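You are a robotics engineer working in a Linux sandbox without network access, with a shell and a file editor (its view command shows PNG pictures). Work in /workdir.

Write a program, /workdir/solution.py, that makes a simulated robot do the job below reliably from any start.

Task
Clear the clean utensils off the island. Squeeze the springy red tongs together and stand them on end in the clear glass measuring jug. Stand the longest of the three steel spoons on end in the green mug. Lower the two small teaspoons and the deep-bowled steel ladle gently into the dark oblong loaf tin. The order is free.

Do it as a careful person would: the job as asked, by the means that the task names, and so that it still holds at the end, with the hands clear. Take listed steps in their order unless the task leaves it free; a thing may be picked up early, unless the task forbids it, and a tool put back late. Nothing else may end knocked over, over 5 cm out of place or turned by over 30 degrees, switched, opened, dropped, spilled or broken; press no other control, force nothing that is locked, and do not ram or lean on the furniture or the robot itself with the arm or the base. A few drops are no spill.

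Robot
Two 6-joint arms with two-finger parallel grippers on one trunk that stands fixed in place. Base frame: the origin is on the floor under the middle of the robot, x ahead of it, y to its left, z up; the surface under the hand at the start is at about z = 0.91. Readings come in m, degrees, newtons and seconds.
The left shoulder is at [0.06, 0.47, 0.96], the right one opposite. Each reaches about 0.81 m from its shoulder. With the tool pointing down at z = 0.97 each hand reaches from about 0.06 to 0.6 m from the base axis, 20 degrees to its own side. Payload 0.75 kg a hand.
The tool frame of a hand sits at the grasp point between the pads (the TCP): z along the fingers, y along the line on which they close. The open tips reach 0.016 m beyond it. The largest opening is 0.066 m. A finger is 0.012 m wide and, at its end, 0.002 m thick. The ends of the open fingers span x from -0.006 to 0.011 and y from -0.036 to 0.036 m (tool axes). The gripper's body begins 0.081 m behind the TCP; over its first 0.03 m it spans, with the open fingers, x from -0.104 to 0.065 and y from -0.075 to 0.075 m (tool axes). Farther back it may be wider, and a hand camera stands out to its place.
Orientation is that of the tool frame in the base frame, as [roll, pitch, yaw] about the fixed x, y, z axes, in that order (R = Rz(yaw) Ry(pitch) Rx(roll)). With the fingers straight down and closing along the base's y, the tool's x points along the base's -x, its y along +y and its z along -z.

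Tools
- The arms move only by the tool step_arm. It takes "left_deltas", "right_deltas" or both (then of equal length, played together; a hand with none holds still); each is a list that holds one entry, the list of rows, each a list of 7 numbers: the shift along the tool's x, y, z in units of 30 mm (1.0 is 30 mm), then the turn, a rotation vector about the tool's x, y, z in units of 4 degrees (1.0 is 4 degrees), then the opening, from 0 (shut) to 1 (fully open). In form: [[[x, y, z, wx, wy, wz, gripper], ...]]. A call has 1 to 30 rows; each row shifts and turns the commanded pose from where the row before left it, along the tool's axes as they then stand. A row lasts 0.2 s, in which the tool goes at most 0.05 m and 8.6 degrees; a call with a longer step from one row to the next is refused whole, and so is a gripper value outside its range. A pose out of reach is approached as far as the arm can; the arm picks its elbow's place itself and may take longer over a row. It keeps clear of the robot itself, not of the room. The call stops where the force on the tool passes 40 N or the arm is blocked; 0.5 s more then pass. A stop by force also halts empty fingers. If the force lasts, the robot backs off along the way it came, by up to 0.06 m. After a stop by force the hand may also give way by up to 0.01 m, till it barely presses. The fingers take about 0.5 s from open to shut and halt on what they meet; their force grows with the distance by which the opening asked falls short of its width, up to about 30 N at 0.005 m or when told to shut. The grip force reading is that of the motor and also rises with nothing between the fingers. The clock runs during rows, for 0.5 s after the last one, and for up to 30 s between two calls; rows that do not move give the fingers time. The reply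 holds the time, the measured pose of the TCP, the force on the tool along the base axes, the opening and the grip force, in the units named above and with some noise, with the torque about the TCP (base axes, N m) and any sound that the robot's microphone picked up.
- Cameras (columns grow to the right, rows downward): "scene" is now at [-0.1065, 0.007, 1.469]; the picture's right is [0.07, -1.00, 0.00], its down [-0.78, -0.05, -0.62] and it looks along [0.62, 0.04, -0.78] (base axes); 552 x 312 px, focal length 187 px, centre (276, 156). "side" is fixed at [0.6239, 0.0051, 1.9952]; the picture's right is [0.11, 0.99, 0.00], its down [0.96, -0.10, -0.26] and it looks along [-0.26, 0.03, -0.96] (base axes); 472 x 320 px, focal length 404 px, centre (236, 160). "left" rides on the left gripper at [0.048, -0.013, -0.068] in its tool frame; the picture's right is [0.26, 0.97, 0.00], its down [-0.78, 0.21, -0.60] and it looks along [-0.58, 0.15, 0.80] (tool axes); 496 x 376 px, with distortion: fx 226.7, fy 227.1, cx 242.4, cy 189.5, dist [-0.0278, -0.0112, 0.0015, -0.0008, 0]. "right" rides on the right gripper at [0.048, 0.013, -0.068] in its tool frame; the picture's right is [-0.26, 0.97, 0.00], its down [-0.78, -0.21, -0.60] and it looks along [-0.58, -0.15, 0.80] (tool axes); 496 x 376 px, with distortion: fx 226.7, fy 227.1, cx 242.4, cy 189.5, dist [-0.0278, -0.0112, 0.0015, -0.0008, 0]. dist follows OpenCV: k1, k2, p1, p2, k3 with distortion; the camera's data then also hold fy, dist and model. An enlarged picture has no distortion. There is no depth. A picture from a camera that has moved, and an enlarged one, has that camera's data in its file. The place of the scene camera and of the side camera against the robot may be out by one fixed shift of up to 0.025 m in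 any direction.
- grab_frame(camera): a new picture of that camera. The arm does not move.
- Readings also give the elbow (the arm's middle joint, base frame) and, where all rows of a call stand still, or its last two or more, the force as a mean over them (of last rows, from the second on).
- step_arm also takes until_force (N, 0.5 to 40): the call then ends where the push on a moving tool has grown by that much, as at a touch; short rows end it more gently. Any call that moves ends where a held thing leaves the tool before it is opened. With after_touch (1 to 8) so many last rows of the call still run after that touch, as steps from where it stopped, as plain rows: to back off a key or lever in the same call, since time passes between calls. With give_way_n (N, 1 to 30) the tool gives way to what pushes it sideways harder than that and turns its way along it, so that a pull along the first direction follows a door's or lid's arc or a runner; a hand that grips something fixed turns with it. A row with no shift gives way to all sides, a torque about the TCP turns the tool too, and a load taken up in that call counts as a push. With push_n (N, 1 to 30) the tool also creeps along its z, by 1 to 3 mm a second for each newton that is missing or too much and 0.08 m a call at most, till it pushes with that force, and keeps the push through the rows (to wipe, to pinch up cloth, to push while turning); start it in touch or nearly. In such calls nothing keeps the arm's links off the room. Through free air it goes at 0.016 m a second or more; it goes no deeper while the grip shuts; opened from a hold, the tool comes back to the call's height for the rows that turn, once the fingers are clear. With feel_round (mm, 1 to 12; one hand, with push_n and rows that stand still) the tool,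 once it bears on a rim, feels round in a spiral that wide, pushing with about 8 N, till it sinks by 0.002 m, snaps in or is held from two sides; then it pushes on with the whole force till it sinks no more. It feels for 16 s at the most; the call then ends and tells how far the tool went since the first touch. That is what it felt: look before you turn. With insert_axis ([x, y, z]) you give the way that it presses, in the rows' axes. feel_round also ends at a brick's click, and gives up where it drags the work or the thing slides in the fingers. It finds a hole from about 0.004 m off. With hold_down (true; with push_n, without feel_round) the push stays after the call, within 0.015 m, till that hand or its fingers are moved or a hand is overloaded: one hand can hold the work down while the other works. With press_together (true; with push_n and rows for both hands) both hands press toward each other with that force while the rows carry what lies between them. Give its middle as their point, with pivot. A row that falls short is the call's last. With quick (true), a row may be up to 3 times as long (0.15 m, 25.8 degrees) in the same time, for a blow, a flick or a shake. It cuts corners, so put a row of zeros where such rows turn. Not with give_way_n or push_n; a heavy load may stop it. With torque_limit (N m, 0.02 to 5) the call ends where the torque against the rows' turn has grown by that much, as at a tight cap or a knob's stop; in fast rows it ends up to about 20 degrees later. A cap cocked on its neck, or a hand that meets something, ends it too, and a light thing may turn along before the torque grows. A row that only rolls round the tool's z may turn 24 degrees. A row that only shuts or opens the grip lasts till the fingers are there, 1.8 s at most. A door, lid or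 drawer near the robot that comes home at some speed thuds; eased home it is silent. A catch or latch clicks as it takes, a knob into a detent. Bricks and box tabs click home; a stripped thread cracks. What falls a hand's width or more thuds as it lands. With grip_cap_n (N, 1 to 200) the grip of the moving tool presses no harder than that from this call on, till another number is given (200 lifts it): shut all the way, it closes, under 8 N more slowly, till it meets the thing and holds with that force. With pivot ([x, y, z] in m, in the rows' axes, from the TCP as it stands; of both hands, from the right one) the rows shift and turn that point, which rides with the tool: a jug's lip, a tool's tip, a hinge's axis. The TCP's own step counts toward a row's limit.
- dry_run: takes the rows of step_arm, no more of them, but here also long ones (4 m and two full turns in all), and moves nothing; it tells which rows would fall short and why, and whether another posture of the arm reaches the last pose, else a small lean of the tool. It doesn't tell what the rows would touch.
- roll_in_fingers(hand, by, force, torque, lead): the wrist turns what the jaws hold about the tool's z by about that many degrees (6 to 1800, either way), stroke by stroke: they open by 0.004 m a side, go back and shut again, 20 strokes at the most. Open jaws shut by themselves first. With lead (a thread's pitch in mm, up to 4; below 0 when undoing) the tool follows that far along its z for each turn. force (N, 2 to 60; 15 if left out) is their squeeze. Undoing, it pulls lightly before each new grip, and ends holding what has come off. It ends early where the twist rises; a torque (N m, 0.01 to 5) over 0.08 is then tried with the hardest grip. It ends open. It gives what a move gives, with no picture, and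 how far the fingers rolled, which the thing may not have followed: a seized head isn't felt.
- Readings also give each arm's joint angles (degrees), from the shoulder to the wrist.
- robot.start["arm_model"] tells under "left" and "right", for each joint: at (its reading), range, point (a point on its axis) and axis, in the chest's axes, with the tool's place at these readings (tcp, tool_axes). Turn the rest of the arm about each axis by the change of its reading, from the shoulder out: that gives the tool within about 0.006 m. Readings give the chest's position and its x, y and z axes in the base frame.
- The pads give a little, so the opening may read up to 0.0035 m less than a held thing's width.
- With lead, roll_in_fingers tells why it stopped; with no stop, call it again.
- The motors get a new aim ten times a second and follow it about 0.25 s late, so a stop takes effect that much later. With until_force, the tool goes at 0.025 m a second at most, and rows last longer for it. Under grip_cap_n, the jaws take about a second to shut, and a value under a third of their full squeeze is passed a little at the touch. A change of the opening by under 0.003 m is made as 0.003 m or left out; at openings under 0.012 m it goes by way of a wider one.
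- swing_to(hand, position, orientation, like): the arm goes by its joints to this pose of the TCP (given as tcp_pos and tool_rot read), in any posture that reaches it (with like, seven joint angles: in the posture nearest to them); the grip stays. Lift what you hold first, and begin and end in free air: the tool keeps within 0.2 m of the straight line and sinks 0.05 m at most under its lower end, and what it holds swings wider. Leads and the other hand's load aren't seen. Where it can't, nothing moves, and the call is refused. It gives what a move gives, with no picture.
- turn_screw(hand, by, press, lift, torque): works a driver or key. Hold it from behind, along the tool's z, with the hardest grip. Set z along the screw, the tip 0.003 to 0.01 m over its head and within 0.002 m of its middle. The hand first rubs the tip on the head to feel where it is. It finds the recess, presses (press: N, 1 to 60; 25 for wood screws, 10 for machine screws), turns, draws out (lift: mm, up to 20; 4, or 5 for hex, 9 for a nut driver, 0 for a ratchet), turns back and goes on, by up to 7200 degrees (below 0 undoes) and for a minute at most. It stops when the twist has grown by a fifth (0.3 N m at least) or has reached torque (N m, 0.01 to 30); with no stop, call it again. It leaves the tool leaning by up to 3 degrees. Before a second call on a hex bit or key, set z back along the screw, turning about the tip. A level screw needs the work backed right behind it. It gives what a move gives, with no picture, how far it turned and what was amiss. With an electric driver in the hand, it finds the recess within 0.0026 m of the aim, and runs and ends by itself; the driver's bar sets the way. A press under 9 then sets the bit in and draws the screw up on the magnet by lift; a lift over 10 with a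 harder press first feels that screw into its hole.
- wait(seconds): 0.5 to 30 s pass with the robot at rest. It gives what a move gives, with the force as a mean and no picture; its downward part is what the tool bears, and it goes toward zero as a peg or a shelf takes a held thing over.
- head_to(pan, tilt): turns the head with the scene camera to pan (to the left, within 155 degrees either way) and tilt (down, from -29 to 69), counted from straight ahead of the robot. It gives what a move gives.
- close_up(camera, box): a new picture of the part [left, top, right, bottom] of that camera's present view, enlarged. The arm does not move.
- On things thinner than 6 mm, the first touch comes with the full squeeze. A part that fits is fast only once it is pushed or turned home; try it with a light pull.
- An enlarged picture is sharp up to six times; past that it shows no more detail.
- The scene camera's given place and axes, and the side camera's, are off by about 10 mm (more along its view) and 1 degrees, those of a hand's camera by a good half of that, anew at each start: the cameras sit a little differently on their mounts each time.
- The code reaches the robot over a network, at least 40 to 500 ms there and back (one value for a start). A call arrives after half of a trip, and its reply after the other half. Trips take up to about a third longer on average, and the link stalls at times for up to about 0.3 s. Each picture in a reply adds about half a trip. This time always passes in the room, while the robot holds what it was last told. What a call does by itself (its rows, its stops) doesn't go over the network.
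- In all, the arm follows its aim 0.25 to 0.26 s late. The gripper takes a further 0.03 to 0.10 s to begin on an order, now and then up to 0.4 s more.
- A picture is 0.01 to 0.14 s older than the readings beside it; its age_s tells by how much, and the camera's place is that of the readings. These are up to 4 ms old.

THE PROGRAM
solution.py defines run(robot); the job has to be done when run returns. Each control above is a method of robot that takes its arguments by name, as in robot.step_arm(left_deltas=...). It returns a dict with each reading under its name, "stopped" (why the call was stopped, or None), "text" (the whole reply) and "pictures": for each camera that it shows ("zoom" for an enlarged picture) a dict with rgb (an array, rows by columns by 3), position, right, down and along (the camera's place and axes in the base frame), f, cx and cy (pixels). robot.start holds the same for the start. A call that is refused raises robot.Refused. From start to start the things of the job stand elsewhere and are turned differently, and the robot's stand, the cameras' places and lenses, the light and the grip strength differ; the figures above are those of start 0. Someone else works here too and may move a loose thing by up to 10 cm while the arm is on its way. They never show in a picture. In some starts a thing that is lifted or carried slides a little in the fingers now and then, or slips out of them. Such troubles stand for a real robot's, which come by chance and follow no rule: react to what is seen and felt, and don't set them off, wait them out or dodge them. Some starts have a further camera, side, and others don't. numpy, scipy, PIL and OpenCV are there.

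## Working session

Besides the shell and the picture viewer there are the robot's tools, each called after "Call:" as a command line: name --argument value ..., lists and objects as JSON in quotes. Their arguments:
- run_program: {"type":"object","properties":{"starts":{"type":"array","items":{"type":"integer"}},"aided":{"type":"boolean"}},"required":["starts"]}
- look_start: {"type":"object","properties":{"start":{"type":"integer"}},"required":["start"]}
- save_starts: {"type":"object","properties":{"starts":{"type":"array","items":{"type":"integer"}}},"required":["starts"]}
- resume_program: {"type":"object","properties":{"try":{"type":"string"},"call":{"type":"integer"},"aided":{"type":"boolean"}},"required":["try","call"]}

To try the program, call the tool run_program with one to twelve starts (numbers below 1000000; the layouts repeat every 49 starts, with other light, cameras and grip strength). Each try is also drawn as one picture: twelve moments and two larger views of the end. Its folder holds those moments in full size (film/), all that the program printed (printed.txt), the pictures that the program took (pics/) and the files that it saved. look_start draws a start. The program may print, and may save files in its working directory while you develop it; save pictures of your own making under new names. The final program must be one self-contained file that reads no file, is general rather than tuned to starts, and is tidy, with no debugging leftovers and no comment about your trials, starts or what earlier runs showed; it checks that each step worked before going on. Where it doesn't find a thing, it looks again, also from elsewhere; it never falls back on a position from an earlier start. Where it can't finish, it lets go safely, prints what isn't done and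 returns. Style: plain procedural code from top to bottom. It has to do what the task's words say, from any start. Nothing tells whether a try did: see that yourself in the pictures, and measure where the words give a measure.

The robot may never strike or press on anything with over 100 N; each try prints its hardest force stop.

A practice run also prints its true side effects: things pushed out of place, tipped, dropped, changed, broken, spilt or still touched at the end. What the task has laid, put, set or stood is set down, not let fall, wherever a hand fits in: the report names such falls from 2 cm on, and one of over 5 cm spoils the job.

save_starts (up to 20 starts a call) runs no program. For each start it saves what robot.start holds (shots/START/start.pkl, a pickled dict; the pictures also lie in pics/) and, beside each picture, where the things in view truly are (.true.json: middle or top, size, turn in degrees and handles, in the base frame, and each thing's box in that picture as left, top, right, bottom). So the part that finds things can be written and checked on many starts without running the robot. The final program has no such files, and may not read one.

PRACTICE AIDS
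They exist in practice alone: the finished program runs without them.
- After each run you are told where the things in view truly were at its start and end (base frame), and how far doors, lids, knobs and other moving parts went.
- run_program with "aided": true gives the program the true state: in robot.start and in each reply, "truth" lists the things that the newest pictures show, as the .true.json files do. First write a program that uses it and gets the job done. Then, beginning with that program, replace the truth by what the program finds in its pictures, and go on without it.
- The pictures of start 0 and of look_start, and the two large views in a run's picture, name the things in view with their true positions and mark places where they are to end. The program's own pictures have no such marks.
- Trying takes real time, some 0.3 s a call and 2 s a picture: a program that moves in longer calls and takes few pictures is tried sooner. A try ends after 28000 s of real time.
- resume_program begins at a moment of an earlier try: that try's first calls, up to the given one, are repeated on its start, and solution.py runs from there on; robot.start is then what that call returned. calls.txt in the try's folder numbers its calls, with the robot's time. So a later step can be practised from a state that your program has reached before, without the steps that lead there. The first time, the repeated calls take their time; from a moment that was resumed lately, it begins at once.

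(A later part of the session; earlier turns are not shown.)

View /workdir/dev/m.png

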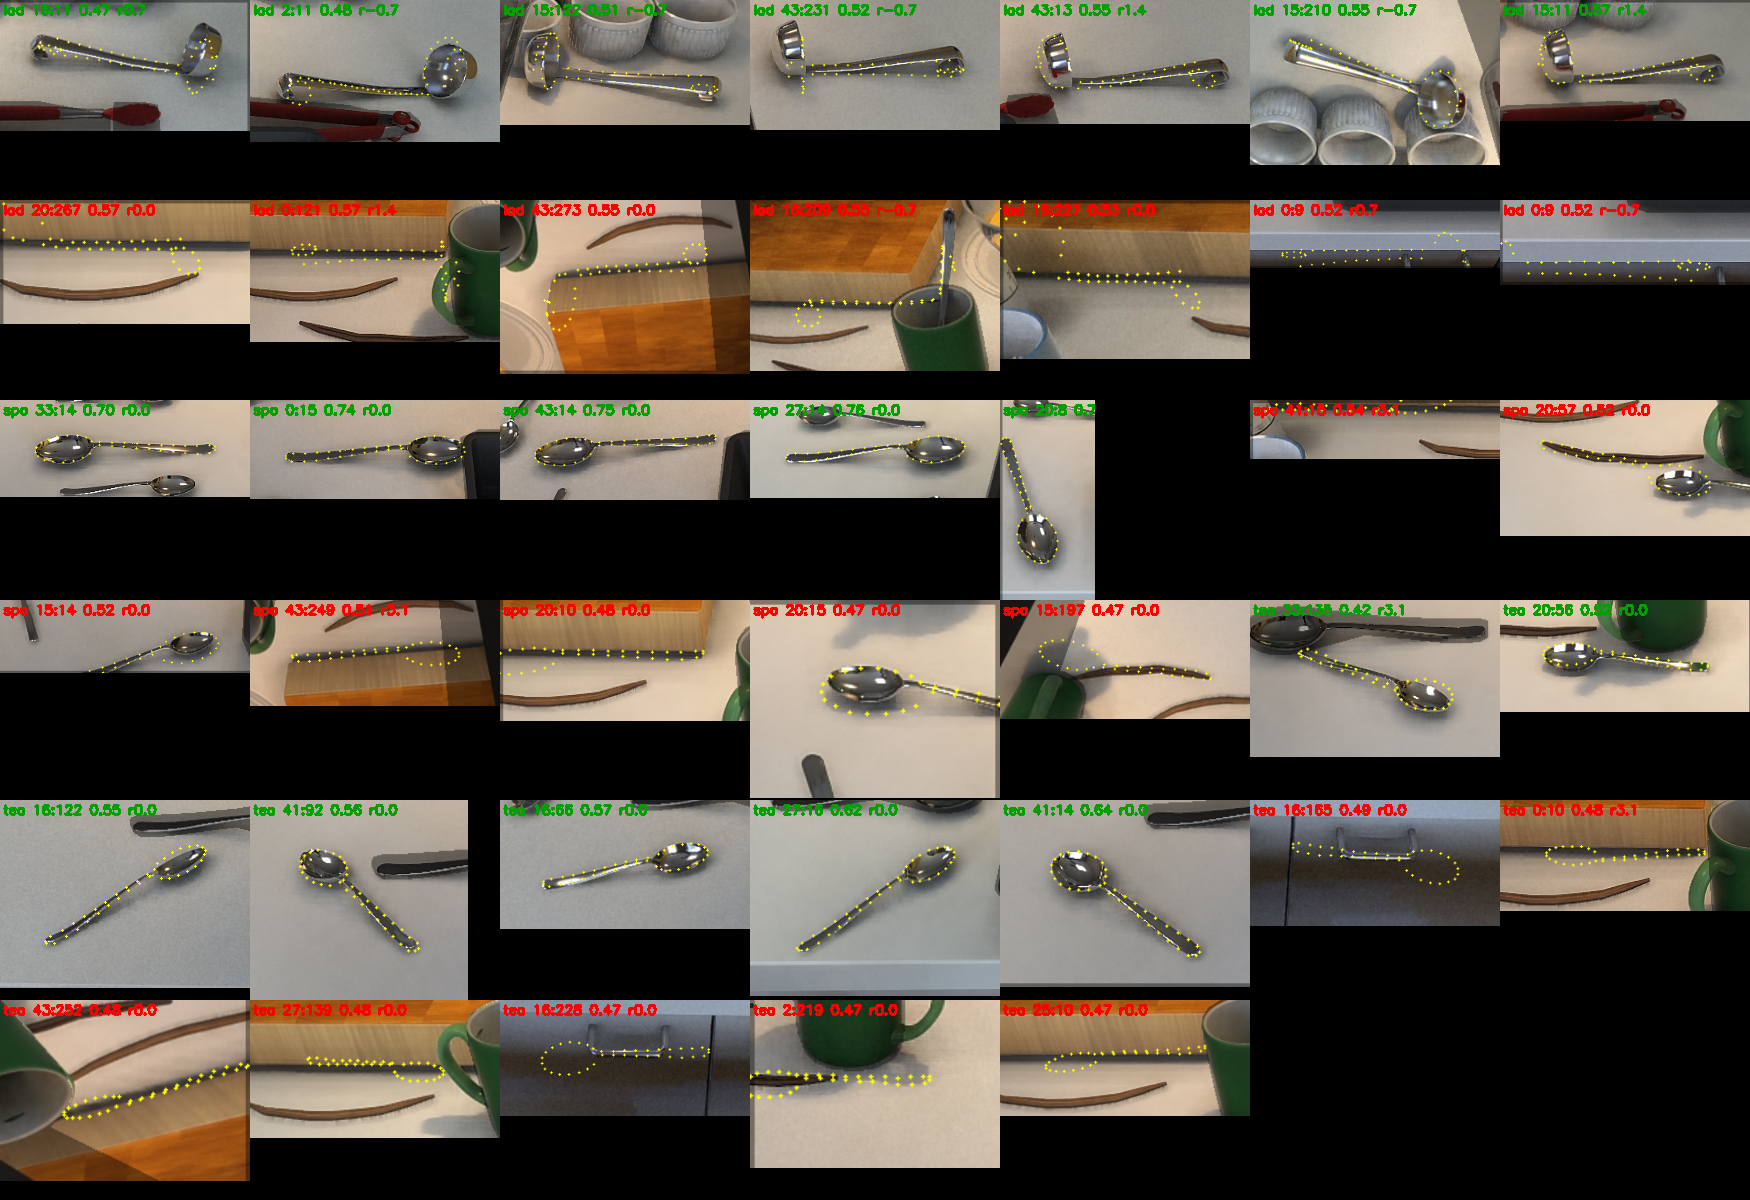

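```bash
cd /workdir && ls && ls src dev && wc -l src/*.py && cat dev/build.sh && cat src/p1.py
```

```text
dev
old
pics
runs
shots
solution.py
src
start0
dev:
ab.py
build.sh
cam006.pkl
cand.py
cand2.py
cand3.py
cand4.py
candF.pkl
cand_0.pkl
cand_1.pkl
db.py
ds.py
exp2.py
exp3.py
fake.py
geo.pkl
geo.py
geo2.py
gs.py
kin.py
lad.py
lag.py
lk.py
lk2.py
lo.py
m.png
m1.png
mo.py
mont.py
mv.py
pc.py
pl.py
reg.pkl
reg0.png
reg1.png
reg13.png
reg16.png
reg2.png
reg20.png
reg25.png
reg2_0.pkl
reg2_1.pkl
reg33.png
reg41.png
reg43.png
reg6.png
reg7.png
sg.py
sm.sh
t1.py
t2.py
t3.py
t4.py
t5.py
t6.py
t7.py
t8.py
t9.py
tab.py
tab2.py
tr.py
truecam.py
tt.py
v1.py
v10.py
v2.py
v3.py
v4.py
v5.py
v6.py
v7.py
v8.py
v9.py
vis0.py
wrap.py

src:
p1.py
p2.py
p3.py
p4.py
p5.py
p6.py
p7.py
  132 src/p1.py
  333 src/p2.py
   55 src/p3.py
  111 src/p4.py
  237 src/p5.py
  188 src/p6.py
  199 src/p7.py
 1255 total
#!/bin/bash
cd /workdir
if [ "$1" = final ]; then cat src/p[1-9].py | grep -v '#DEV' > solution.py; else cat src/p[1-9].py dev/wrap.py > solution.py; fi
python -m py_compile solution.py && wc -l solution.py; rm -rf __pycache__
"""Clear the utensils off the island: teaspoons and ladle into the loaf tin, the long spoon
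into the mug, the tongs into the measuring jug.

The things are found by fitting outline models to the head camera's pictures. Each arm is then
calibrated against that map with its own camera. Every utensil is looked at again before it is
gripped, measured in the hand before it goes in, set down by touch and checked afterwards.
Lengths are in metres, angles in radians, poses are 4 x 4 matrices (often stacks of them).
"""
from itertools import product
from types import SimpleNamespace

import cv2
import numpy as np
from numpy import degrees, pi, radians
from numpy.linalg import inv, norm
from scipy.optimize import least_squares
from scipy.spatial import cKDTree
from scipy.spatial.transform import Rotation

TABLE = 0.91
RANDOM = np.random.default_rng(0)


class Trouble(Exception):
    """A step did not work out; the message says which."""


# ---------------------------------------------------------------- geometry

def pose(x=0.0, y=0.0, z=0.0, roll=0.0, pitch=0.0, yaw=0.0):
    """The pose with this position and these turns about x, y and z; arrays give a stack."""
    values = np.stack(np.broadcast_arrays(x, y, z, roll, pitch, yaw), -1).astype(float)
    flat = values.reshape(-1, 6)
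    result = np.tile(np.eye(4), (len(flat), 1, 1))
    result[:, :3, :3] = Rotation.from_euler("xyz", flat[:, 3:]).as_matrix()
    result[:, :3, 3] = flat[:, :3]
    return result.reshape(values.shape[:-1] + (4, 4))


def place_of(frame):
    return frame[..., :3, 3]


def lifted(frame, height):
    return pose(z=height) @ frame


def carried(frame, points):
    """Points given in a frame (or in each of a stack), in the frame's parent."""
    return np.asarray(points) @ np.swapaxes(frame[..., :3, :3], -1, -2) + frame[..., None, :3, 3]


def step_between(start, end):
    """Shift and rotation vector from one pose to another, in the first one's axes."""
    change = inv(start) @ end
    return place_of(change), Rotation.from_matrix(change[..., :3, :3]).as_rotvec()


def over(value, limit):
    return np.maximum(value - limit, 0)


def between(knots, places):
    return np.stack([np.interp(places, np.arange(len(knots)), column) for column in knots.T], -1)


def altered(record, **changes):
    return SimpleNamespace(**{**vars(record), **changes})


def search(rate, start, spread, levels, count=200):
    """Evolve parameter rows towards the highest rate(rows, level); gives the best and its rate."""
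    best = np.atleast_2d(start).astype(float)
    for done, level in enumerate(levels):
        first, second, third = best[RANDOM.integers(len(best), size=(3, count))]
        noise = RANDOM.normal(size=first.shape) * spread * 0.03 ** (done / (len(levels) - 1))
        rows = np.vstack([best, first + (second - third) * RANDOM.uniform(0, 0.7, (count, 1)) + noise])
        rates = rate(rows, level)
        best = rows[np.argsort(-rates)[:max(12, count // 40)]]
    return best[0], rates.max()


# ---------------------------------------------------------------- the arms' kinematics

SIDE = {"left": 1, "right": -1}
JOINT_SIGNS = {"left": np.array([-1, 1, 1, -1, 1, -1]), "right": np.ones(6)}
JOINT_ZEROS = radians([0, 11.31, -11.31, 0, 0, 0])
JOINT_LOW = radians([-100, -60, 15, -150, 14, -167])
JOINT_HIGH = radians([100, 79, 160, 150, 120, 167])
UPPER_ARM, FOREARM, HAND = 0.30594, 0.3, 0.2


def shoulder(arm):
    return np.array([0.06, 0.47 * SIDE[arm.name], 0.96])


def chain(arm, joints):
    """Poses of elbow, wrist and tool for these joint angles, on an ideal arm."""
    swing, lift, bend, twist, flex, spin = np.moveaxis(joints, -1, 0)
    elbow = pose(*shoulder(arm), pitch=lift, yaw=swing) @ pose(z=UPPER_ARM)
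    wrist = elbow @ pose(pitch=bend) @ pose(z=FOREARM)
    return elbow, wrist, wrist @ pose(pitch=flex, yaw=twist) @ pose(z=HAND, yaw=spin)


def tool_pose(arm, joints=None):
    """Where the calibrated arm's tool is in the map at these joint readings (or at present)."""
    return arm.base @ chain(arm, (arm.joints if joints is None else joints) + arm.offsets)[2]


def joints_for(arm, tool):
    """Joint readings for a tool pose. Far out the tool leans about its TCP to keep the elbow bent."""
    tool = inv(arm.base) @ tool
    point = place_of(tool) - shoulder(arm)
    distance = norm(point, axis=-1, keepdims=True)
    reach = np.clip(distance - 0.162, 0.58, 0.598)
    allowed = np.arccos(np.clip((distance ** 2 + HAND ** 2 - reach ** 2) / (2 * distance * HAND), -1, 1))
    angle = np.arccos(np.clip((tool[..., :3, 2] * point).sum(-1, keepdims=True) / distance, -1, 1))
    axis = np.cross(tool[..., :3, 2], point)
    lean = axis / (norm(axis, axis=-1, keepdims=True) + 1e-9) * over(angle, allowed)
    axes = Rotation.from_rotvec(lean.reshape(-1, 3)).as_matrix().reshape(lean.shape + (3,)) @ tool[..., :3, :3]
    x, y, z = np.moveaxis(point - HAND * axes[..., 2], -1, 0)
    span = np.minimum(x * x + y * y + z * z, reach[..., 0] ** 2)
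    bend = np.arccos(np.clip((span - UPPER_ARM ** 2 - FOREARM ** 2) / (2 * UPPER_ARM * FOREARM), -1, 1))
    swing = np.arctan2(y, x)
    lift = np.arctan2(np.hypot(x, y), z) - np.arctan2(FOREARM * np.sin(bend), UPPER_ARM + FOREARM * np.cos(bend))
    rest = np.swapaxes(pose(pitch=lift + bend, yaw=swing)[..., :3, :3], -1, -2) @ axes
    twist = np.arctan2(rest[..., 1, 2], rest[..., 0, 2])
    flex = np.arccos(np.clip(rest[..., 2, 2], -1, 1))
    spin = np.arctan2(rest[..., 2, 1], -rest[..., 2, 0])
    return (np.stack([swing, lift, bend, twist, flex, spin], -1) - arm.offsets + pi) % (2 * pi) - pi
```

```bash
cd /workdir && cat src/p2.py
```

```text
# ---------------------------------------------------------------- models of the things
# A model has a row for each point: position, tangent, cue and weight (below 0: the cue should be
# absent). The origin is on the table under the thing's middle; x points to the bowl or the tips.

EDGE, BUSY, SHARP, RED, GREEN, DARK = -1, 8, 9, 10, 11, 12


def part(points, cue, weight):
    points = np.asarray(points, float)
    tangents = np.gradient(points, axis=0) if len(points) > 1 else np.ones((1, 3))
    return np.c_[points, tangents, np.full(len(points), cue), np.full(len(points), weight / len(points))]


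def line(x, y, z):
    return np.stack(np.broadcast_arrays(x, y, z), -1).astype(float)


def arc(long, wide, z, count, half_angle=None, x=0.0):
    half = radians(half_angle or 180 - 180 / count)
    angles = np.linspace(-half, half, count)
    return line(x + long * np.cos(angles), wide * np.sin(angles), z)


def rolled(roll, height, slope):
    """A turn about a line that rises along x."""
    axis = pose(z=height, pitch=-slope)
    return axis @ pose(roll=roll) @ inv(axis)


def strip(middle, half, roll, weight):
    """A flat handle: two edges with a clear table beside them."""
    return [piece for side in (-1, 1) for piece in (
        part(middle + side * line(0, half * np.cos(roll), half * np.sin(roll)), EDGE, weight / 2),
        part(middle + side * line(0, half + 0.01, 0), SHARP, -weight / 2))]


def spoon_model(size, roll):
    def placed(points):
        return size * carried(rolled(roll, 0.0085, 0.07), points)

    x = np.linspace(-0.088, 0.027, 10)
    half = np.interp(x, [-0.07, -0.026, 0.027], [0.0057, 0.0036, 0.0023])
    z = np.interp(x, [-0.07, -0.026, 0, 0.027], [0.0018, 0.0095, 0.0142, 0.0177])
    return np.vstack(strip(placed(line(x, 0, z)), half * size, roll, 0.42) + [
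        part(placed(line(-0.0945, [-0.002, 0.002], 0.003)), EDGE, 0.1),
        part(placed(line([-0.106, -0.114], 0, 0.003)), SHARP, -0.15),
        part(placed(arc(0.031, 0.0195, 0.013, 16, 150, 0.0635)), EDGE, 0.48),
        part(placed(arc(0.043, 0.033, 0.011, 10, 140, 0.0635)), SHARP, -0.2)])


def ladle_model(roll):
    """The ladle lies on its hook and on the edge of its bowl, and can roll about the two."""
    turn = lifted(rolled(roll, 0.025, 0.1), -0.005 * abs(np.sin(roll)))
    x = np.linspace(-0.08, 0.05, 12)
    half = np.interp(x, [-0.08, -0.03, 0.02], [0.0081, 0.0055, 0.0046])
    z = np.interp(x, [-0.08, -0.02, 0.02, 0.05], [0.031, 0.0147, 0.0048, 0.0012])
    return np.vstack(strip(carried(turn, line(x, 0, z)), half, roll, 0.42) + [
        part(carried(turn @ pose(-0.087, 0, 0.0165, roll=pi / 2), arc(0.0125, 0.0125, 0, 10)), BUSY, 0.14),
        part(line(-0.116, [-0.01, 0.01], 0.018), SHARP, -0.1),
        part(carried(turn @ pose(0.07, 0, 0.032, pitch=radians(-71)), arc(0.028, 0.028, 0, 14, 150)), EDGE, 0.36),
        part(carried(turn, line(0.085, [0, 0.012, -0.012, 0], [0.03, 0.035, 0.035, 0.045])), BUSY, 0.08),
        part(arc(0.05, 0.05, 0.025, 7, 90, 0.075), SHARP, -0.2)])


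def tongs_model(gape):
    """Red grips and tips with bare steel between them; gape is half the distance of the tips."""
    pieces = [part([[-0.125, 0, 0.028], [-0.14, 0, 0.015]], RED, 0.08)]
    for side in (-1, 1):
        for x, beside, weight in ((np.linspace(-0.099, 0.037, 16), 0, 0.27), (np.linspace(0.09, 0.135, 8), 0, 0.19),
                                  (np.array([0.044, 0.046, 0.081, 0.083, 0.142, 0.146]), 0, -0.14),
                                  (np.linspace(-0.1, 0.13, 6), 0.028, -0.1)):
            y = side * (np.interp(x, [-0.127, 0.142], [0.0065, gape]) + beside)
            across, up = np.resize([[-2, -7], [2, 7], [2, -7], [-2, 7]], (len(x), 2)).T / 1000
            pieces.append(part(line(x, y + across, 0.015 + up), RED, weight))
    return np.vstack(pieces)


def oblong(long, wide, z, count):
    along = np.linspace(-0.85, 0.85, count)
    return [edge for side in (-1, 1) for edge in (line(long * along, side * wide, z),
                                                  line(side * long, wide * along, z))]


def tin_model():
    return np.vstack([part(edge, cue, weight)
                      for grow, cue, weight in ((0, EDGE, 0.15), (-0.006, DARK, 0.1), (0.007, DARK, -0.08))
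                      for edge in oblong(0.125 + grow, 0.065 + grow, 0.07, 6)])


def flanks(foot, top, low, high, weight):
    """The outline of something round, whose model is always turned to face the camera."""
    return [part(line(0, side * np.linspace(foot, top, 6), np.linspace(low, high, 6)), EDGE, weight / 2)
            for side in (-1, 1)]


def mug_model():
    return np.vstack(flanks(0.0378, 0.039, 0.012, 0.085, 0.16) + [
        part(arc(0.038, 0.038, 0.0955, 16), EDGE, 0.3),
        part(arc(0.036, 0.036, 0.001, 7, 70), EDGE, 0.12),
        part(np.vstack([arc(0.039, 0.039, z, 5, 55) for z in (0.012, 0.05, 0.086)]), GREEN, 0.42),
        part(np.vstack([arc(0.02, 0.02, 0.095, 5), arc(0.05, 0.05, 0, 5, 70)]), GREEN, -0.3)])


def jug_model():
    return np.vstack(flanks(0.0405, 0.0525, 0.012, 0.105, 0.26) + [
        part(arc(0.054, 0.054, 0.119, 24), EDGE, 0.38),
        part(arc(0.0385, 0.0385, 0.002, 20), EDGE, 0.36),
        part(np.vstack([arc(0.02, 0.02, 0.007, 6), arc(0.053, 0.053, 0, 6, 70)]), BUSY, -0.3)])


# For each kind, a model for each roll at which it can lie.
MODELS = {"tin": {0: tin_model()}, "mug": {0: mug_model()}, "jug": {0: jug_model()}, "tongs": {0: tongs_model(0.0345)},
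          "ladle": {roll: ladle_model(roll) for roll in (0, -0.7, 0.7, -1.45, 1.45)},
          "spoon": {roll: spoon_model(1, roll) for roll in (0, pi)},
          "teaspoon": {roll: spoon_model(0.74, roll) for roll in (0, pi)}}
HANDLES = {"mug": carried(pose(z=0.047, roll=pi / 2), arc(0.032, 0.029, 0, 12, 80, 0.04)),
           "jug": between(np.array([[0.052, 0, 0.1], [0.084, 0, 0.1], [0.087, 0, 0.04]]), np.linspace(0, 2, 13))}
ROUND = ("mug", "jug")
VESSELS = ("tin",) + ROUND
STEEL = ("ladle", "spoon", "teaspoon")


def new_thing(kind, frame, roll=0):
    return SimpleNamespace(kind=kind, pose=frame, roll=roll, placed=False, score=0.0)


def model_of(thing):
    return MODELS[thing.kind][thing.roll]


def body_points(model):
    return model[model[:, 7] > 0, :3]


def handle_line(roll=0, leg=0):
    """Where the handle of a rolled thing, or one leg of the tongs, runs in the thing's own frame."""
    return pose(y=0.016 * np.sin(roll) + 0.0197 * leg, yaw=0.34 * np.sin(roll) + 0.104 * leg)


# ---------------------------------------------------------------- pictures

def given_camera(picture):
    frame = np.eye(4)
    axes = np.array([picture["right"], picture["down"], picture["along"]], float).T
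    frame[:3, :3] = Rotation.from_matrix(axes).as_matrix()
    frame[:3, 3] = picture["position"]
    return frame


def cue_maps(rgb):
    """Maps from 0 to 1: edges in eight directions, any edge, sharp edges, red, green and dark."""
    smooth = cv2.GaussianBlur(rgb.astype(np.float32), (0, 0), 0.9)
    grey = smooth.mean(2)
    light = 8 * (cv2.dilate(grey, np.ones((7, 7))) + 12)
    across, down = cv2.Sobel(grey, cv2.CV_32F, 1, 0) / light, cv2.Sobel(grey, cv2.CV_32F, 0, 1) / light
    slope, direction = np.hypot(across, down), np.arctan2(down, across) + pi / 2
    busy = 1.2 * over(slope, 0.008) / (over(slope, 0.008) + 0.025)
    ridge = busy * (slope / (cv2.dilate(slope, np.ones((3, 3))) + 1e-6)) ** 1.5
    edges = [ridge * np.square(np.square(np.cos(direction - k * pi / 8))) for k in range(8)]
    red, green, blue = np.moveaxis(smooth, 2, 0)
    others = [(busy - 0.5) / 0.45,
              ((red - np.maximum(green, blue)) / (red + 10) - 0.25) / 0.2 * ((green - blue) / (red + 10) < 0.15),
              ((green - np.maximum(red, blue)) / (green + 10) - 0.1) / 0.15,
              (0.55 - grey / np.percentile(grey, 85)) / 0.15]
    return np.array(edges + [busy] + [np.clip(cue, 0, 1) for cue in others], np.float32)


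def make_view(picture, camera):
    """A picture without distortion, with its camera's pose in the map and the pixels that count."""
    rgb, focal = picture["rgb"], picture["f"]
    if picture.get("dist") is not None:
        lens = np.array([[focal, 0, picture["cx"] - 0.5], [0, picture["fy"], picture["cy"] - 0.5], [0, 0, 1]])
        plain = lens.copy()
        plain[1, 1] = focal
        rgb = cv2.undistort(rgb, lens, np.array(picture["dist"], float), None, plain)
    seen = np.zeros(rgb.shape[:2], np.float32)
    seen[3:-3, 3:-3] = 1
    return SimpleNamespace(rgb=rgb, camera=camera, focal=focal, centre=np.array([picture["cx"], picture["cy"]]),
                           seen=seen, cues=cue_maps(rgb), widened={})


def only_new(view, earlier):
    """The view without the cues of what an earlier picture from the same place already showed."""
    now, then = (cv2.GaussianBlur(each.rgb.astype(np.float32), (0, 0), 1.0) + 10 for each in (view, earlier))
    size = now.shape[1::-1]
    drift = cv2.phaseCorrelate(then.mean(2), now.mean(2), cv2.createHanningWindow(size, cv2.CV_32F))[0]
    then = cv2.warpAffine(then, np.c_[np.eye(2), drift], size, borderMode=cv2.BORDER_REPLICATE)
    then *= np.median(now / then, (0, 1))
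    excess = np.maximum(now - cv2.dilate(then, None), cv2.erode(then, None) - now).max(2)
    change = np.clip(10 * excess / (np.maximum(now, then).max(2) + 20) - 0.5, 0, 1)
    return altered(view, cues=view.cues * cv2.dilate(change, None), widened={})


def pixels_of(view, points):
    local = carried(inv(view.camera), points)
    return np.clip(view.centre + view.focal * local[..., :2] / np.maximum(local[..., 2:], 1e-3), -5000, 5000)


def widened(view, radius):
    """The cue maps, spread so that a model some pixels off still meets them."""
    if radius not in view.widened:
        disc = cv2.getStructuringElement(cv2.MORPH_ELLIPSE, (2 * radius + 1,) * 2)
        view.widened[radius] = np.array([
            cv2.GaussianBlur(cue if index in (BUSY, SHARP) else cv2.dilate(cue, disc), (0, 0), 0.6 + 0.5 * radius)
            for index, cue in enumerate(view.cues)])
    return view.widened[radius]


def match(view, model, poses, radius=0, unseen=0.25):
    """How well the model fits at each pose (1 at best), and how much of it is in sight."""
    frames = (inv(view.camera) @ poses).astype(np.float32)
    model = model.astype(np.float32)
    points = carried(frames, model[:, :3])
    tangents = model[:, 3:6] @ np.swapaxes(frames[..., :3, :3], -1, -2)
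    depth = np.maximum(points[..., 2], 1e-3)
    x, y = points[..., 0] / depth, points[..., 1] / depth
    direction = np.arctan2(tangents[..., 1] - y * tangents[..., 2], tangents[..., 0] - x * tangents[..., 2])
    cue = np.where(model[:, 6] == EDGE, np.rint(direction * (8 / pi)).astype(int) & 7, model[:, 6].astype(int))
    column = np.clip(x * view.focal + view.centre[0], 0, view.seen.shape[1] - 1).astype(int)
    row = np.clip(y * view.focal + view.centre[1], 0, view.seen.shape[0] - 1).astype(int)
    seen, wanted = view.seen[row, column], np.maximum(model[:, 7], 0)
    score = (widened(view, radius)[cue, row, column] * seen) @ model[:, 7] + unseen * (1 - seen) @ wanted
    return score, seen @ wanted


def facing(view, kind, frame):
    """The pose at which a thing's model is seen: round vessels are turned to the camera."""
    if kind not in ROUND:
        return frame
    x, y, z = np.moveaxis(place_of(frame), -1, 0)
    return pose(x, y, z, yaw=np.arctan2(view.camera[1, 3] - y, view.camera[0, 3] - x))


def outline(view, thing):
    points = body_points(model_of(thing))
    if thing.kind == "tin":
        points = np.vstack([points] + oblong(0.125, 0.065, 0.07, 2) + oblong(0.112, 0.05, 0, 2))
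    return carried(facing(view, thing.kind, thing.pose), points)


def patch(view, points):
    """The convex patch of the picture that these points cover."""
    return cv2.fillConvexPoly(np.zeros_like(view.seen), cv2.convexHull(pixels_of(view, points).astype(np.int32)), 1)


def without(view, *clouds):
    """The view with the patches of these point clouds left out of all fits."""
    covered = np.max([np.zeros_like(view.seen)] + [patch(view, points) for points in clouds], 0)
    return altered(view, seen=view.seen * (1 - cv2.dilate(covered, np.ones((5, 5)))))


def without_things(view, things):
    clouds = [outline(view, thing) for thing in things if thing.kind in VESSELS]
    for thing in things:
        if thing.kind not in VESSELS:
            x = np.tile(body_points(model_of(thing))[:, 0], 2)
            points = np.vstack([outline(view, thing) + [0, 0, z] for z in (-0.005, 0.005)])
            clouds += [points[(x >= start) & (x <= start + 0.055)] for start in np.sort(x)[::8]]
    return without(view, *clouds)


def likeness(view, thing, least):
    """The match of what is in sight (at least this share counts); steel needs a handle's end and a bowl."""
    score, in_sight = match(view, model_of(thing), facing(view, thing.kind, thing.pose), 1, 0)
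    score /= max(in_sight, least)
    if thing.kind not in STEEL:
        return score
    points = body_points(model_of(thing))
    end = match(view, part(points[points[:, 0] < 0.8 * points[:, 0].min()], BUSY, 1), thing.pose, 0, 0.45)[0]
    bowl = patch(view, carried(thing.pose, points[points[:, 0] > 0.55 * points[:, 0].max()]))
    grey, filled = view.rgb.min(2), 0.45
    if (bowl * view.seen).sum() > 0.6 * bowl.sum() + 10:
        shades = grey[bowl * view.seen > 0] / (np.percentile(grey[cv2.dilate(bowl, np.ones((25, 25))) > bowl], 80) + 1)
        filled = np.mean((shades < 0.75) | (shades > 1.1))
    return score * min(0.3 + end / 0.7, 1) * min(0.3 + filled / 0.8, 1)


def fit_lying(view, guess, spread, rise=0.0, least=0.75):
    """The thing near this guess that fits the view best; with rise its height is free too."""
    reach = view.focal * spread / norm(place_of(guess.pose) - place_of(view.camera))
    levels = [min(radius, int(reach * 0.7) + 1) for radius in (6, 6, 3, 3, 1, 1, 1, 1, 0, 0)]
    fits = []
    for roll, model in MODELS[guess.kind].items():
        start = guess.pose @ handle_line(guess.roll) @ inv(handle_line(roll))
        ray = place_of(inv(start) @ view.camera)

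        def poses(rows):
            x, y, yaw, z = np.moveaxis(rows, -1, 0)
            return start @ pose(x + z * ray[0] / ray[2], y + z * ray[1] / ray[2], z, yaw=yaw)

        def rate(rows, radius):
            return match(view, model, facing(view, guess.kind, poses(rows)), radius)[0]

        wider = spread + 0.004 * (roll != guess.roll)
        best = search(rate, np.zeros(4), [wider, wider, wider * 9, rise], levels, 300)[0]
        fits.append(new_thing(guess.kind, poses(best), roll))
        fits[-1].score = likeness(view, fits[-1], least) - 0.03 * (roll != guess.roll)
    return max(fits, key=lambda fit: fit.score)


def candidates(view, kind, count):
    """The likeliest things of a kind anywhere within reach in this view."""
    step = 0.005 if kind != "tin" else 0.01
    x, y = np.mgrid[0.15:0.8:step, -0.65:0.65:step].reshape(2, -1)
    point, cue = {"tin": ([0, 0, 0.07], DARK), "mug": ([0, 0, 0.03], GREEN), "tongs": ([0, 0, 0.015], RED),
                  "jug": ([0, 0.054, 0.118], BUSY)}.get(kind, ([0, 0, 0.01], BUSY))
    likely = match(view, part([point], cue, 1), pose(x, y, TABLE), 6 if kind == "tongs" else 1, 0)[0]
    spots = np.c_[x, y][likely > (0.03 if kind == "jug" else 0.3)]
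    if not len(spots):
        return []
    yaws = np.arange(0, {"tin": pi, "mug": 0.01, "jug": 0.01}.get(kind, 2 * pi), radians(6))
    upright = facing(view, kind, pose(*spots.T, TABLE))
    scores = np.array([match(view, MODELS[kind][0], upright @ pose(yaw=yaw), 2)[0] for yaw in yaws])
    found = []
    for _ in range(count):
        turn, spot = np.unravel_index(scores.argmax(), scores.shape)
        found.append(fit_lying(view, new_thing(kind, upright[spot] @ pose(yaw=yaws[turn])), 0.004))
        scores[np.ix_(np.cos(yaws - yaws[turn]) > 0.8, norm(spots - spots[spot], axis=1) < 0.03)] = -9
    return found


def turn_to_handle(view, vessel):
    """Turn a round vessel's pose so that its x axis points to the handle."""
    frames = pose(*place_of(vessel.pose), yaw=np.arange(0, 2 * pi, 0.05))
    if vessel.kind == "mug":
        scores = match(without_things(view, [vessel]), part(HANDLES["mug"], GREEN, 1), frames)[0]
    else:
        upright = np.vstack(flanks(0.006, 0.006, 0.045, 0.09, 1))
        scores = match(view, upright, facing(view, "jug", frames @ pose(0.087)), 1)[0]
        scores += match(view, part(HANDLES["jug"][:7], EDGE, 0.6), frames, 6)[0]
    vessel.pose = frames[scores.argmax()]
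```

```bash
cd /workdir && cat src/p3.py src/p4.py
```

```text
# ---------------------------------------------------------------- calibration

def unhidden(view, thing, things):
    """The model of a thing in the map, without the points that the tin or the mug cover."""
    frame = facing(view, thing.kind, thing.pose)
    model = MODELS[thing.kind].copy()
    model[:, :3], model[:, 3:6] = carried(frame, model[:, :3]), model[:, 3:6] @ frame[:3, :3].T
    eye = place_of(view.camera)
    for other in things:
        nearer = norm(place_of(other.pose) - eye) < norm(place_of(frame) - eye) or thing.kind not in VESSELS
        if other.kind in ("tin", "mug") and other is not thing and nearer:
            hull = cv2.convexHull(pixels_of(view, outline(view, other)).astype(np.float32))
            model = model[[cv2.pointPolygonTest(hull, tuple(pixel), True) < -2
                           for pixel in pixels_of(view, model[:, :3])]]
    return model


def register(view, things):
    """Find a hand camera's true pose from the mapped things in its picture; gives their pixels."""
    for spread, levels, count in (([0.012] * 3 + [0.06] * 3, [6, 6, 3, 3, 3, 1, 1], 2000),
                                  ([0.003] * 3 + [0.008] * 3, [1, 1, 1, 0, 0, 0, 0, 0, 0, 0, 0, 0], 400)):
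        model, camera = np.vstack([unhidden(view, thing, things) for thing in things]), view.camera

        def rate(rows, radius):
            return match(view, model, camera @ inv(pose(*rows.T)) @ inv(camera), radius)[0]

        view.camera = camera @ pose(*search(rate, np.zeros(6), spread, levels, count)[0])
    points = np.array([row[:3] for row in model[model[:, 7] > 0][::9]
                       if match(view, np.r_[row[:7], 1][None], np.eye(4))[1]]).reshape(-1, 3)
    score, in_sight = match(view, model, np.eye(4))
    quality = (score - 0.25 * (over(model[:, 7], 0).sum() - in_sight)) / max(in_sight, 2)
    return points, quality


def calibrate(arm):
    """Fit the arm's joint offsets, its place in the map and its camera's seat to what it saw."""
    usual = np.array([0.05] * 6 + [0.015] * 3 + [0.012] * 3 + [0.005] * 3 + [0.008] * 3)
    sighted = np.array([joints for joints, _, _ in arm.sightings])

    def adopt(values):
        values = values * usual
        arm.offsets, arm.seat = values[:6], pose(*values[12:])
        arm.base = pose(0.4, 0, TABLE) @ pose(*values[6:12]) @ pose(-0.4, 0, -TABLE)

    def misses(values):
        adopt(values)
        errors = [values]
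        for camera, (_, points, rays) in zip(tool_pose(arm, sighted) @ arm.mount @ arm.seat, arm.sightings):
            local = carried(inv(camera), points)
            errors.append((local[:, :2] / local[:, 2:] - rays).ravel() / 0.012)
        return np.concatenate(errors)

    adopt(least_squares(misses, np.zeros(18), loss="soft_l1", f_scale=1.5).x)


# ---------------------------------------------------------------- moving

FULLY_OPEN = 0.066
FINGER_LENGTH = 0.016


def read(world, reply):
    for name, arm in world.arms.items():
        arm.joints = radians(np.delete(reply[name + "_joint angles"], 2)) * JOINT_SIGNS[name] + JOINT_ZEROS
        arm.width = reply[name + "_width"]


def drag(joints, directions):
    """How far sag and friction leave each joint from its aim after moving in these directions."""
    load = np.sin(joints[..., 1:2])
    sag = np.array([0, 0.86, 0.25, 0, 0, 0]) + np.array([0, 1.2, 0.12, 0, 0, 0]) * load
    friction = np.array([0.22, 0.95, 0.5, 0.37, 0.27, 0.27]) + np.array([0, 0.45, -0.1, 0, 0, 0]) * load
    return radians(sag - friction * directions)


def row_sizes(poses):
    """The steps between poses as shares of the longest row allowed."""
    shifts, turns = step_between(poses[:-1], poses[1:])
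    return np.maximum(norm(shifts, axis=1) / 0.048, norm(turns, axis=1) / radians(8.3))


def follow(world, arm, path, pace):
    """Run through these joint readings with an eased start and end; gives why it stopped, if it did."""
    knots = np.vstack([arm.joints, path])
    fine = np.linspace(0, len(knots) - 1, 20 * len(knots))
    effort = np.r_[0, np.cumsum(row_sizes(chain(arm, between(knots, fine))[2]) + 1e-9)]
    count = int(effort[-1] / pace) + 3
    speeds = np.minimum(3, 1 + np.minimum(np.arange(count), np.arange(count)[::-1]))
    stations = between(knots, np.interp(np.cumsum(speeds) / speeds.sum() * effort[-1], effort, fine))
    aims = [arm.aim]
    for before, station in zip(np.vstack([arm.joints, stations]), stations):
        arm.directions = np.where(abs(station - before) > radians(0.02), np.sign(station - before), arm.directions)
        aim = station - drag(station, arm.directions)
        parts = int(row_sizes(chain(arm, np.array([aims[-1], aim]))[2])[0]) + 1
        aims += list(np.linspace(aims[-1], aim, parts + 1)[1:])
    poses = chain(arm, np.array(aims))[2]
    shifts, turns = step_between(poses[:-1], poses[1:])
    rows = np.c_[shifts / 0.03, degrees(turns) / 4, np.full(len(shifts), arm.opening / FULLY_OPEN)]
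    for first in range(0, len(rows), 30):
        reply = world.robot.step_arm(**{arm.name + "_deltas": [rows[first:first + 30].tolist()]})
        read(world, reply)
        if reply["stopped"]:
            arm.aim = arm.joints
            return reply["stopped"]
    arm.aim = arm.joints - drag(arm.joints, arm.directions)
    return None


def straight(arm, target):
    """Joint readings along the straight line from where the tool is to the target."""
    start = tool_pose(arm)
    shift, turn = step_between(start, target)
    shares = np.linspace(0, 1, 9)[1:, None]
    steps = pose(*(shares * shift).T)
    steps[:, :3, :3] = Rotation.from_rotvec(shares * turn).as_matrix()
    path = np.unwrap(np.vstack([arm.joints, joints_for(arm, start @ steps)]), axis=0)[1:]
    return np.clip(path, JOINT_LOW - radians(6), JOINT_HIGH + radians(6))


def move(world, arm, path, pace=0.9):
    """Follow a path to its end. On a nearly straight arm mere friction reads as a force stop."""
    knots = np.vstack([arm.joints, path])
    places = np.linspace(0, len(knots) - 1, 20 * len(knots))
    for _ in range(3):
        passed = places[norm(between(knots, places) - arm.joints, axis=1).argmin()]
        stopped = follow(world, arm, knots[min(int(passed) + 1, len(knots) - 1):], pace)
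        if not stopped:
            return
        if "force" not in stopped or arm.joints[2] > radians(42):
            break
    raise Trouble(f"the {arm.name} arm was {stopped}")


def move_straight(world, arm, target, pace=0.5):
    move(world, arm, straight(arm, target), pace)


def lower(world, arm, height):
    """Ease the TCP down to a height in short steps; gives what is left where something bears first."""
    stalls = 0
    for _ in range(10):
        start = tool_pose(arm)
        step = min(start[2, 3] - height, 0.007)
        if step < 0.001 or stalls > 0.008:
            break
        stopped = follow(world, arm, straight(arm, lifted(start, -step - 0.0007)), 0.1)
        if stopped and "force" not in stopped:
            raise Trouble(f"the {arm.name} arm was {stopped}")
        sunk = start[2, 3] - tool_pose(arm)[2, 3]
        stalls += 0.0007 + max(step, 0.003) - sunk if sunk < 0.5 * step else -stalls
        note("lower", round(step, 4), round(sunk, 4))  #DEV
    return tool_pose(arm)[2, 3] - height


def set_opening(world, arm, opening, steps=1):
    arm.opening = opening
    for _ in range(3):
        widths = np.linspace(np.clip(arm.width, 0, FULLY_OPEN), opening, steps + 1)[1:]
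        reply = world.robot.step_arm(**{arm.name + "_deltas": [[[0.0] * 6 + [width / FULLY_OPEN]
                                                                for width in widths.tolist()]]})
        read(world, reply)
        if not reply["stopped"]:
            return
        arm.aim = arm.joints
```

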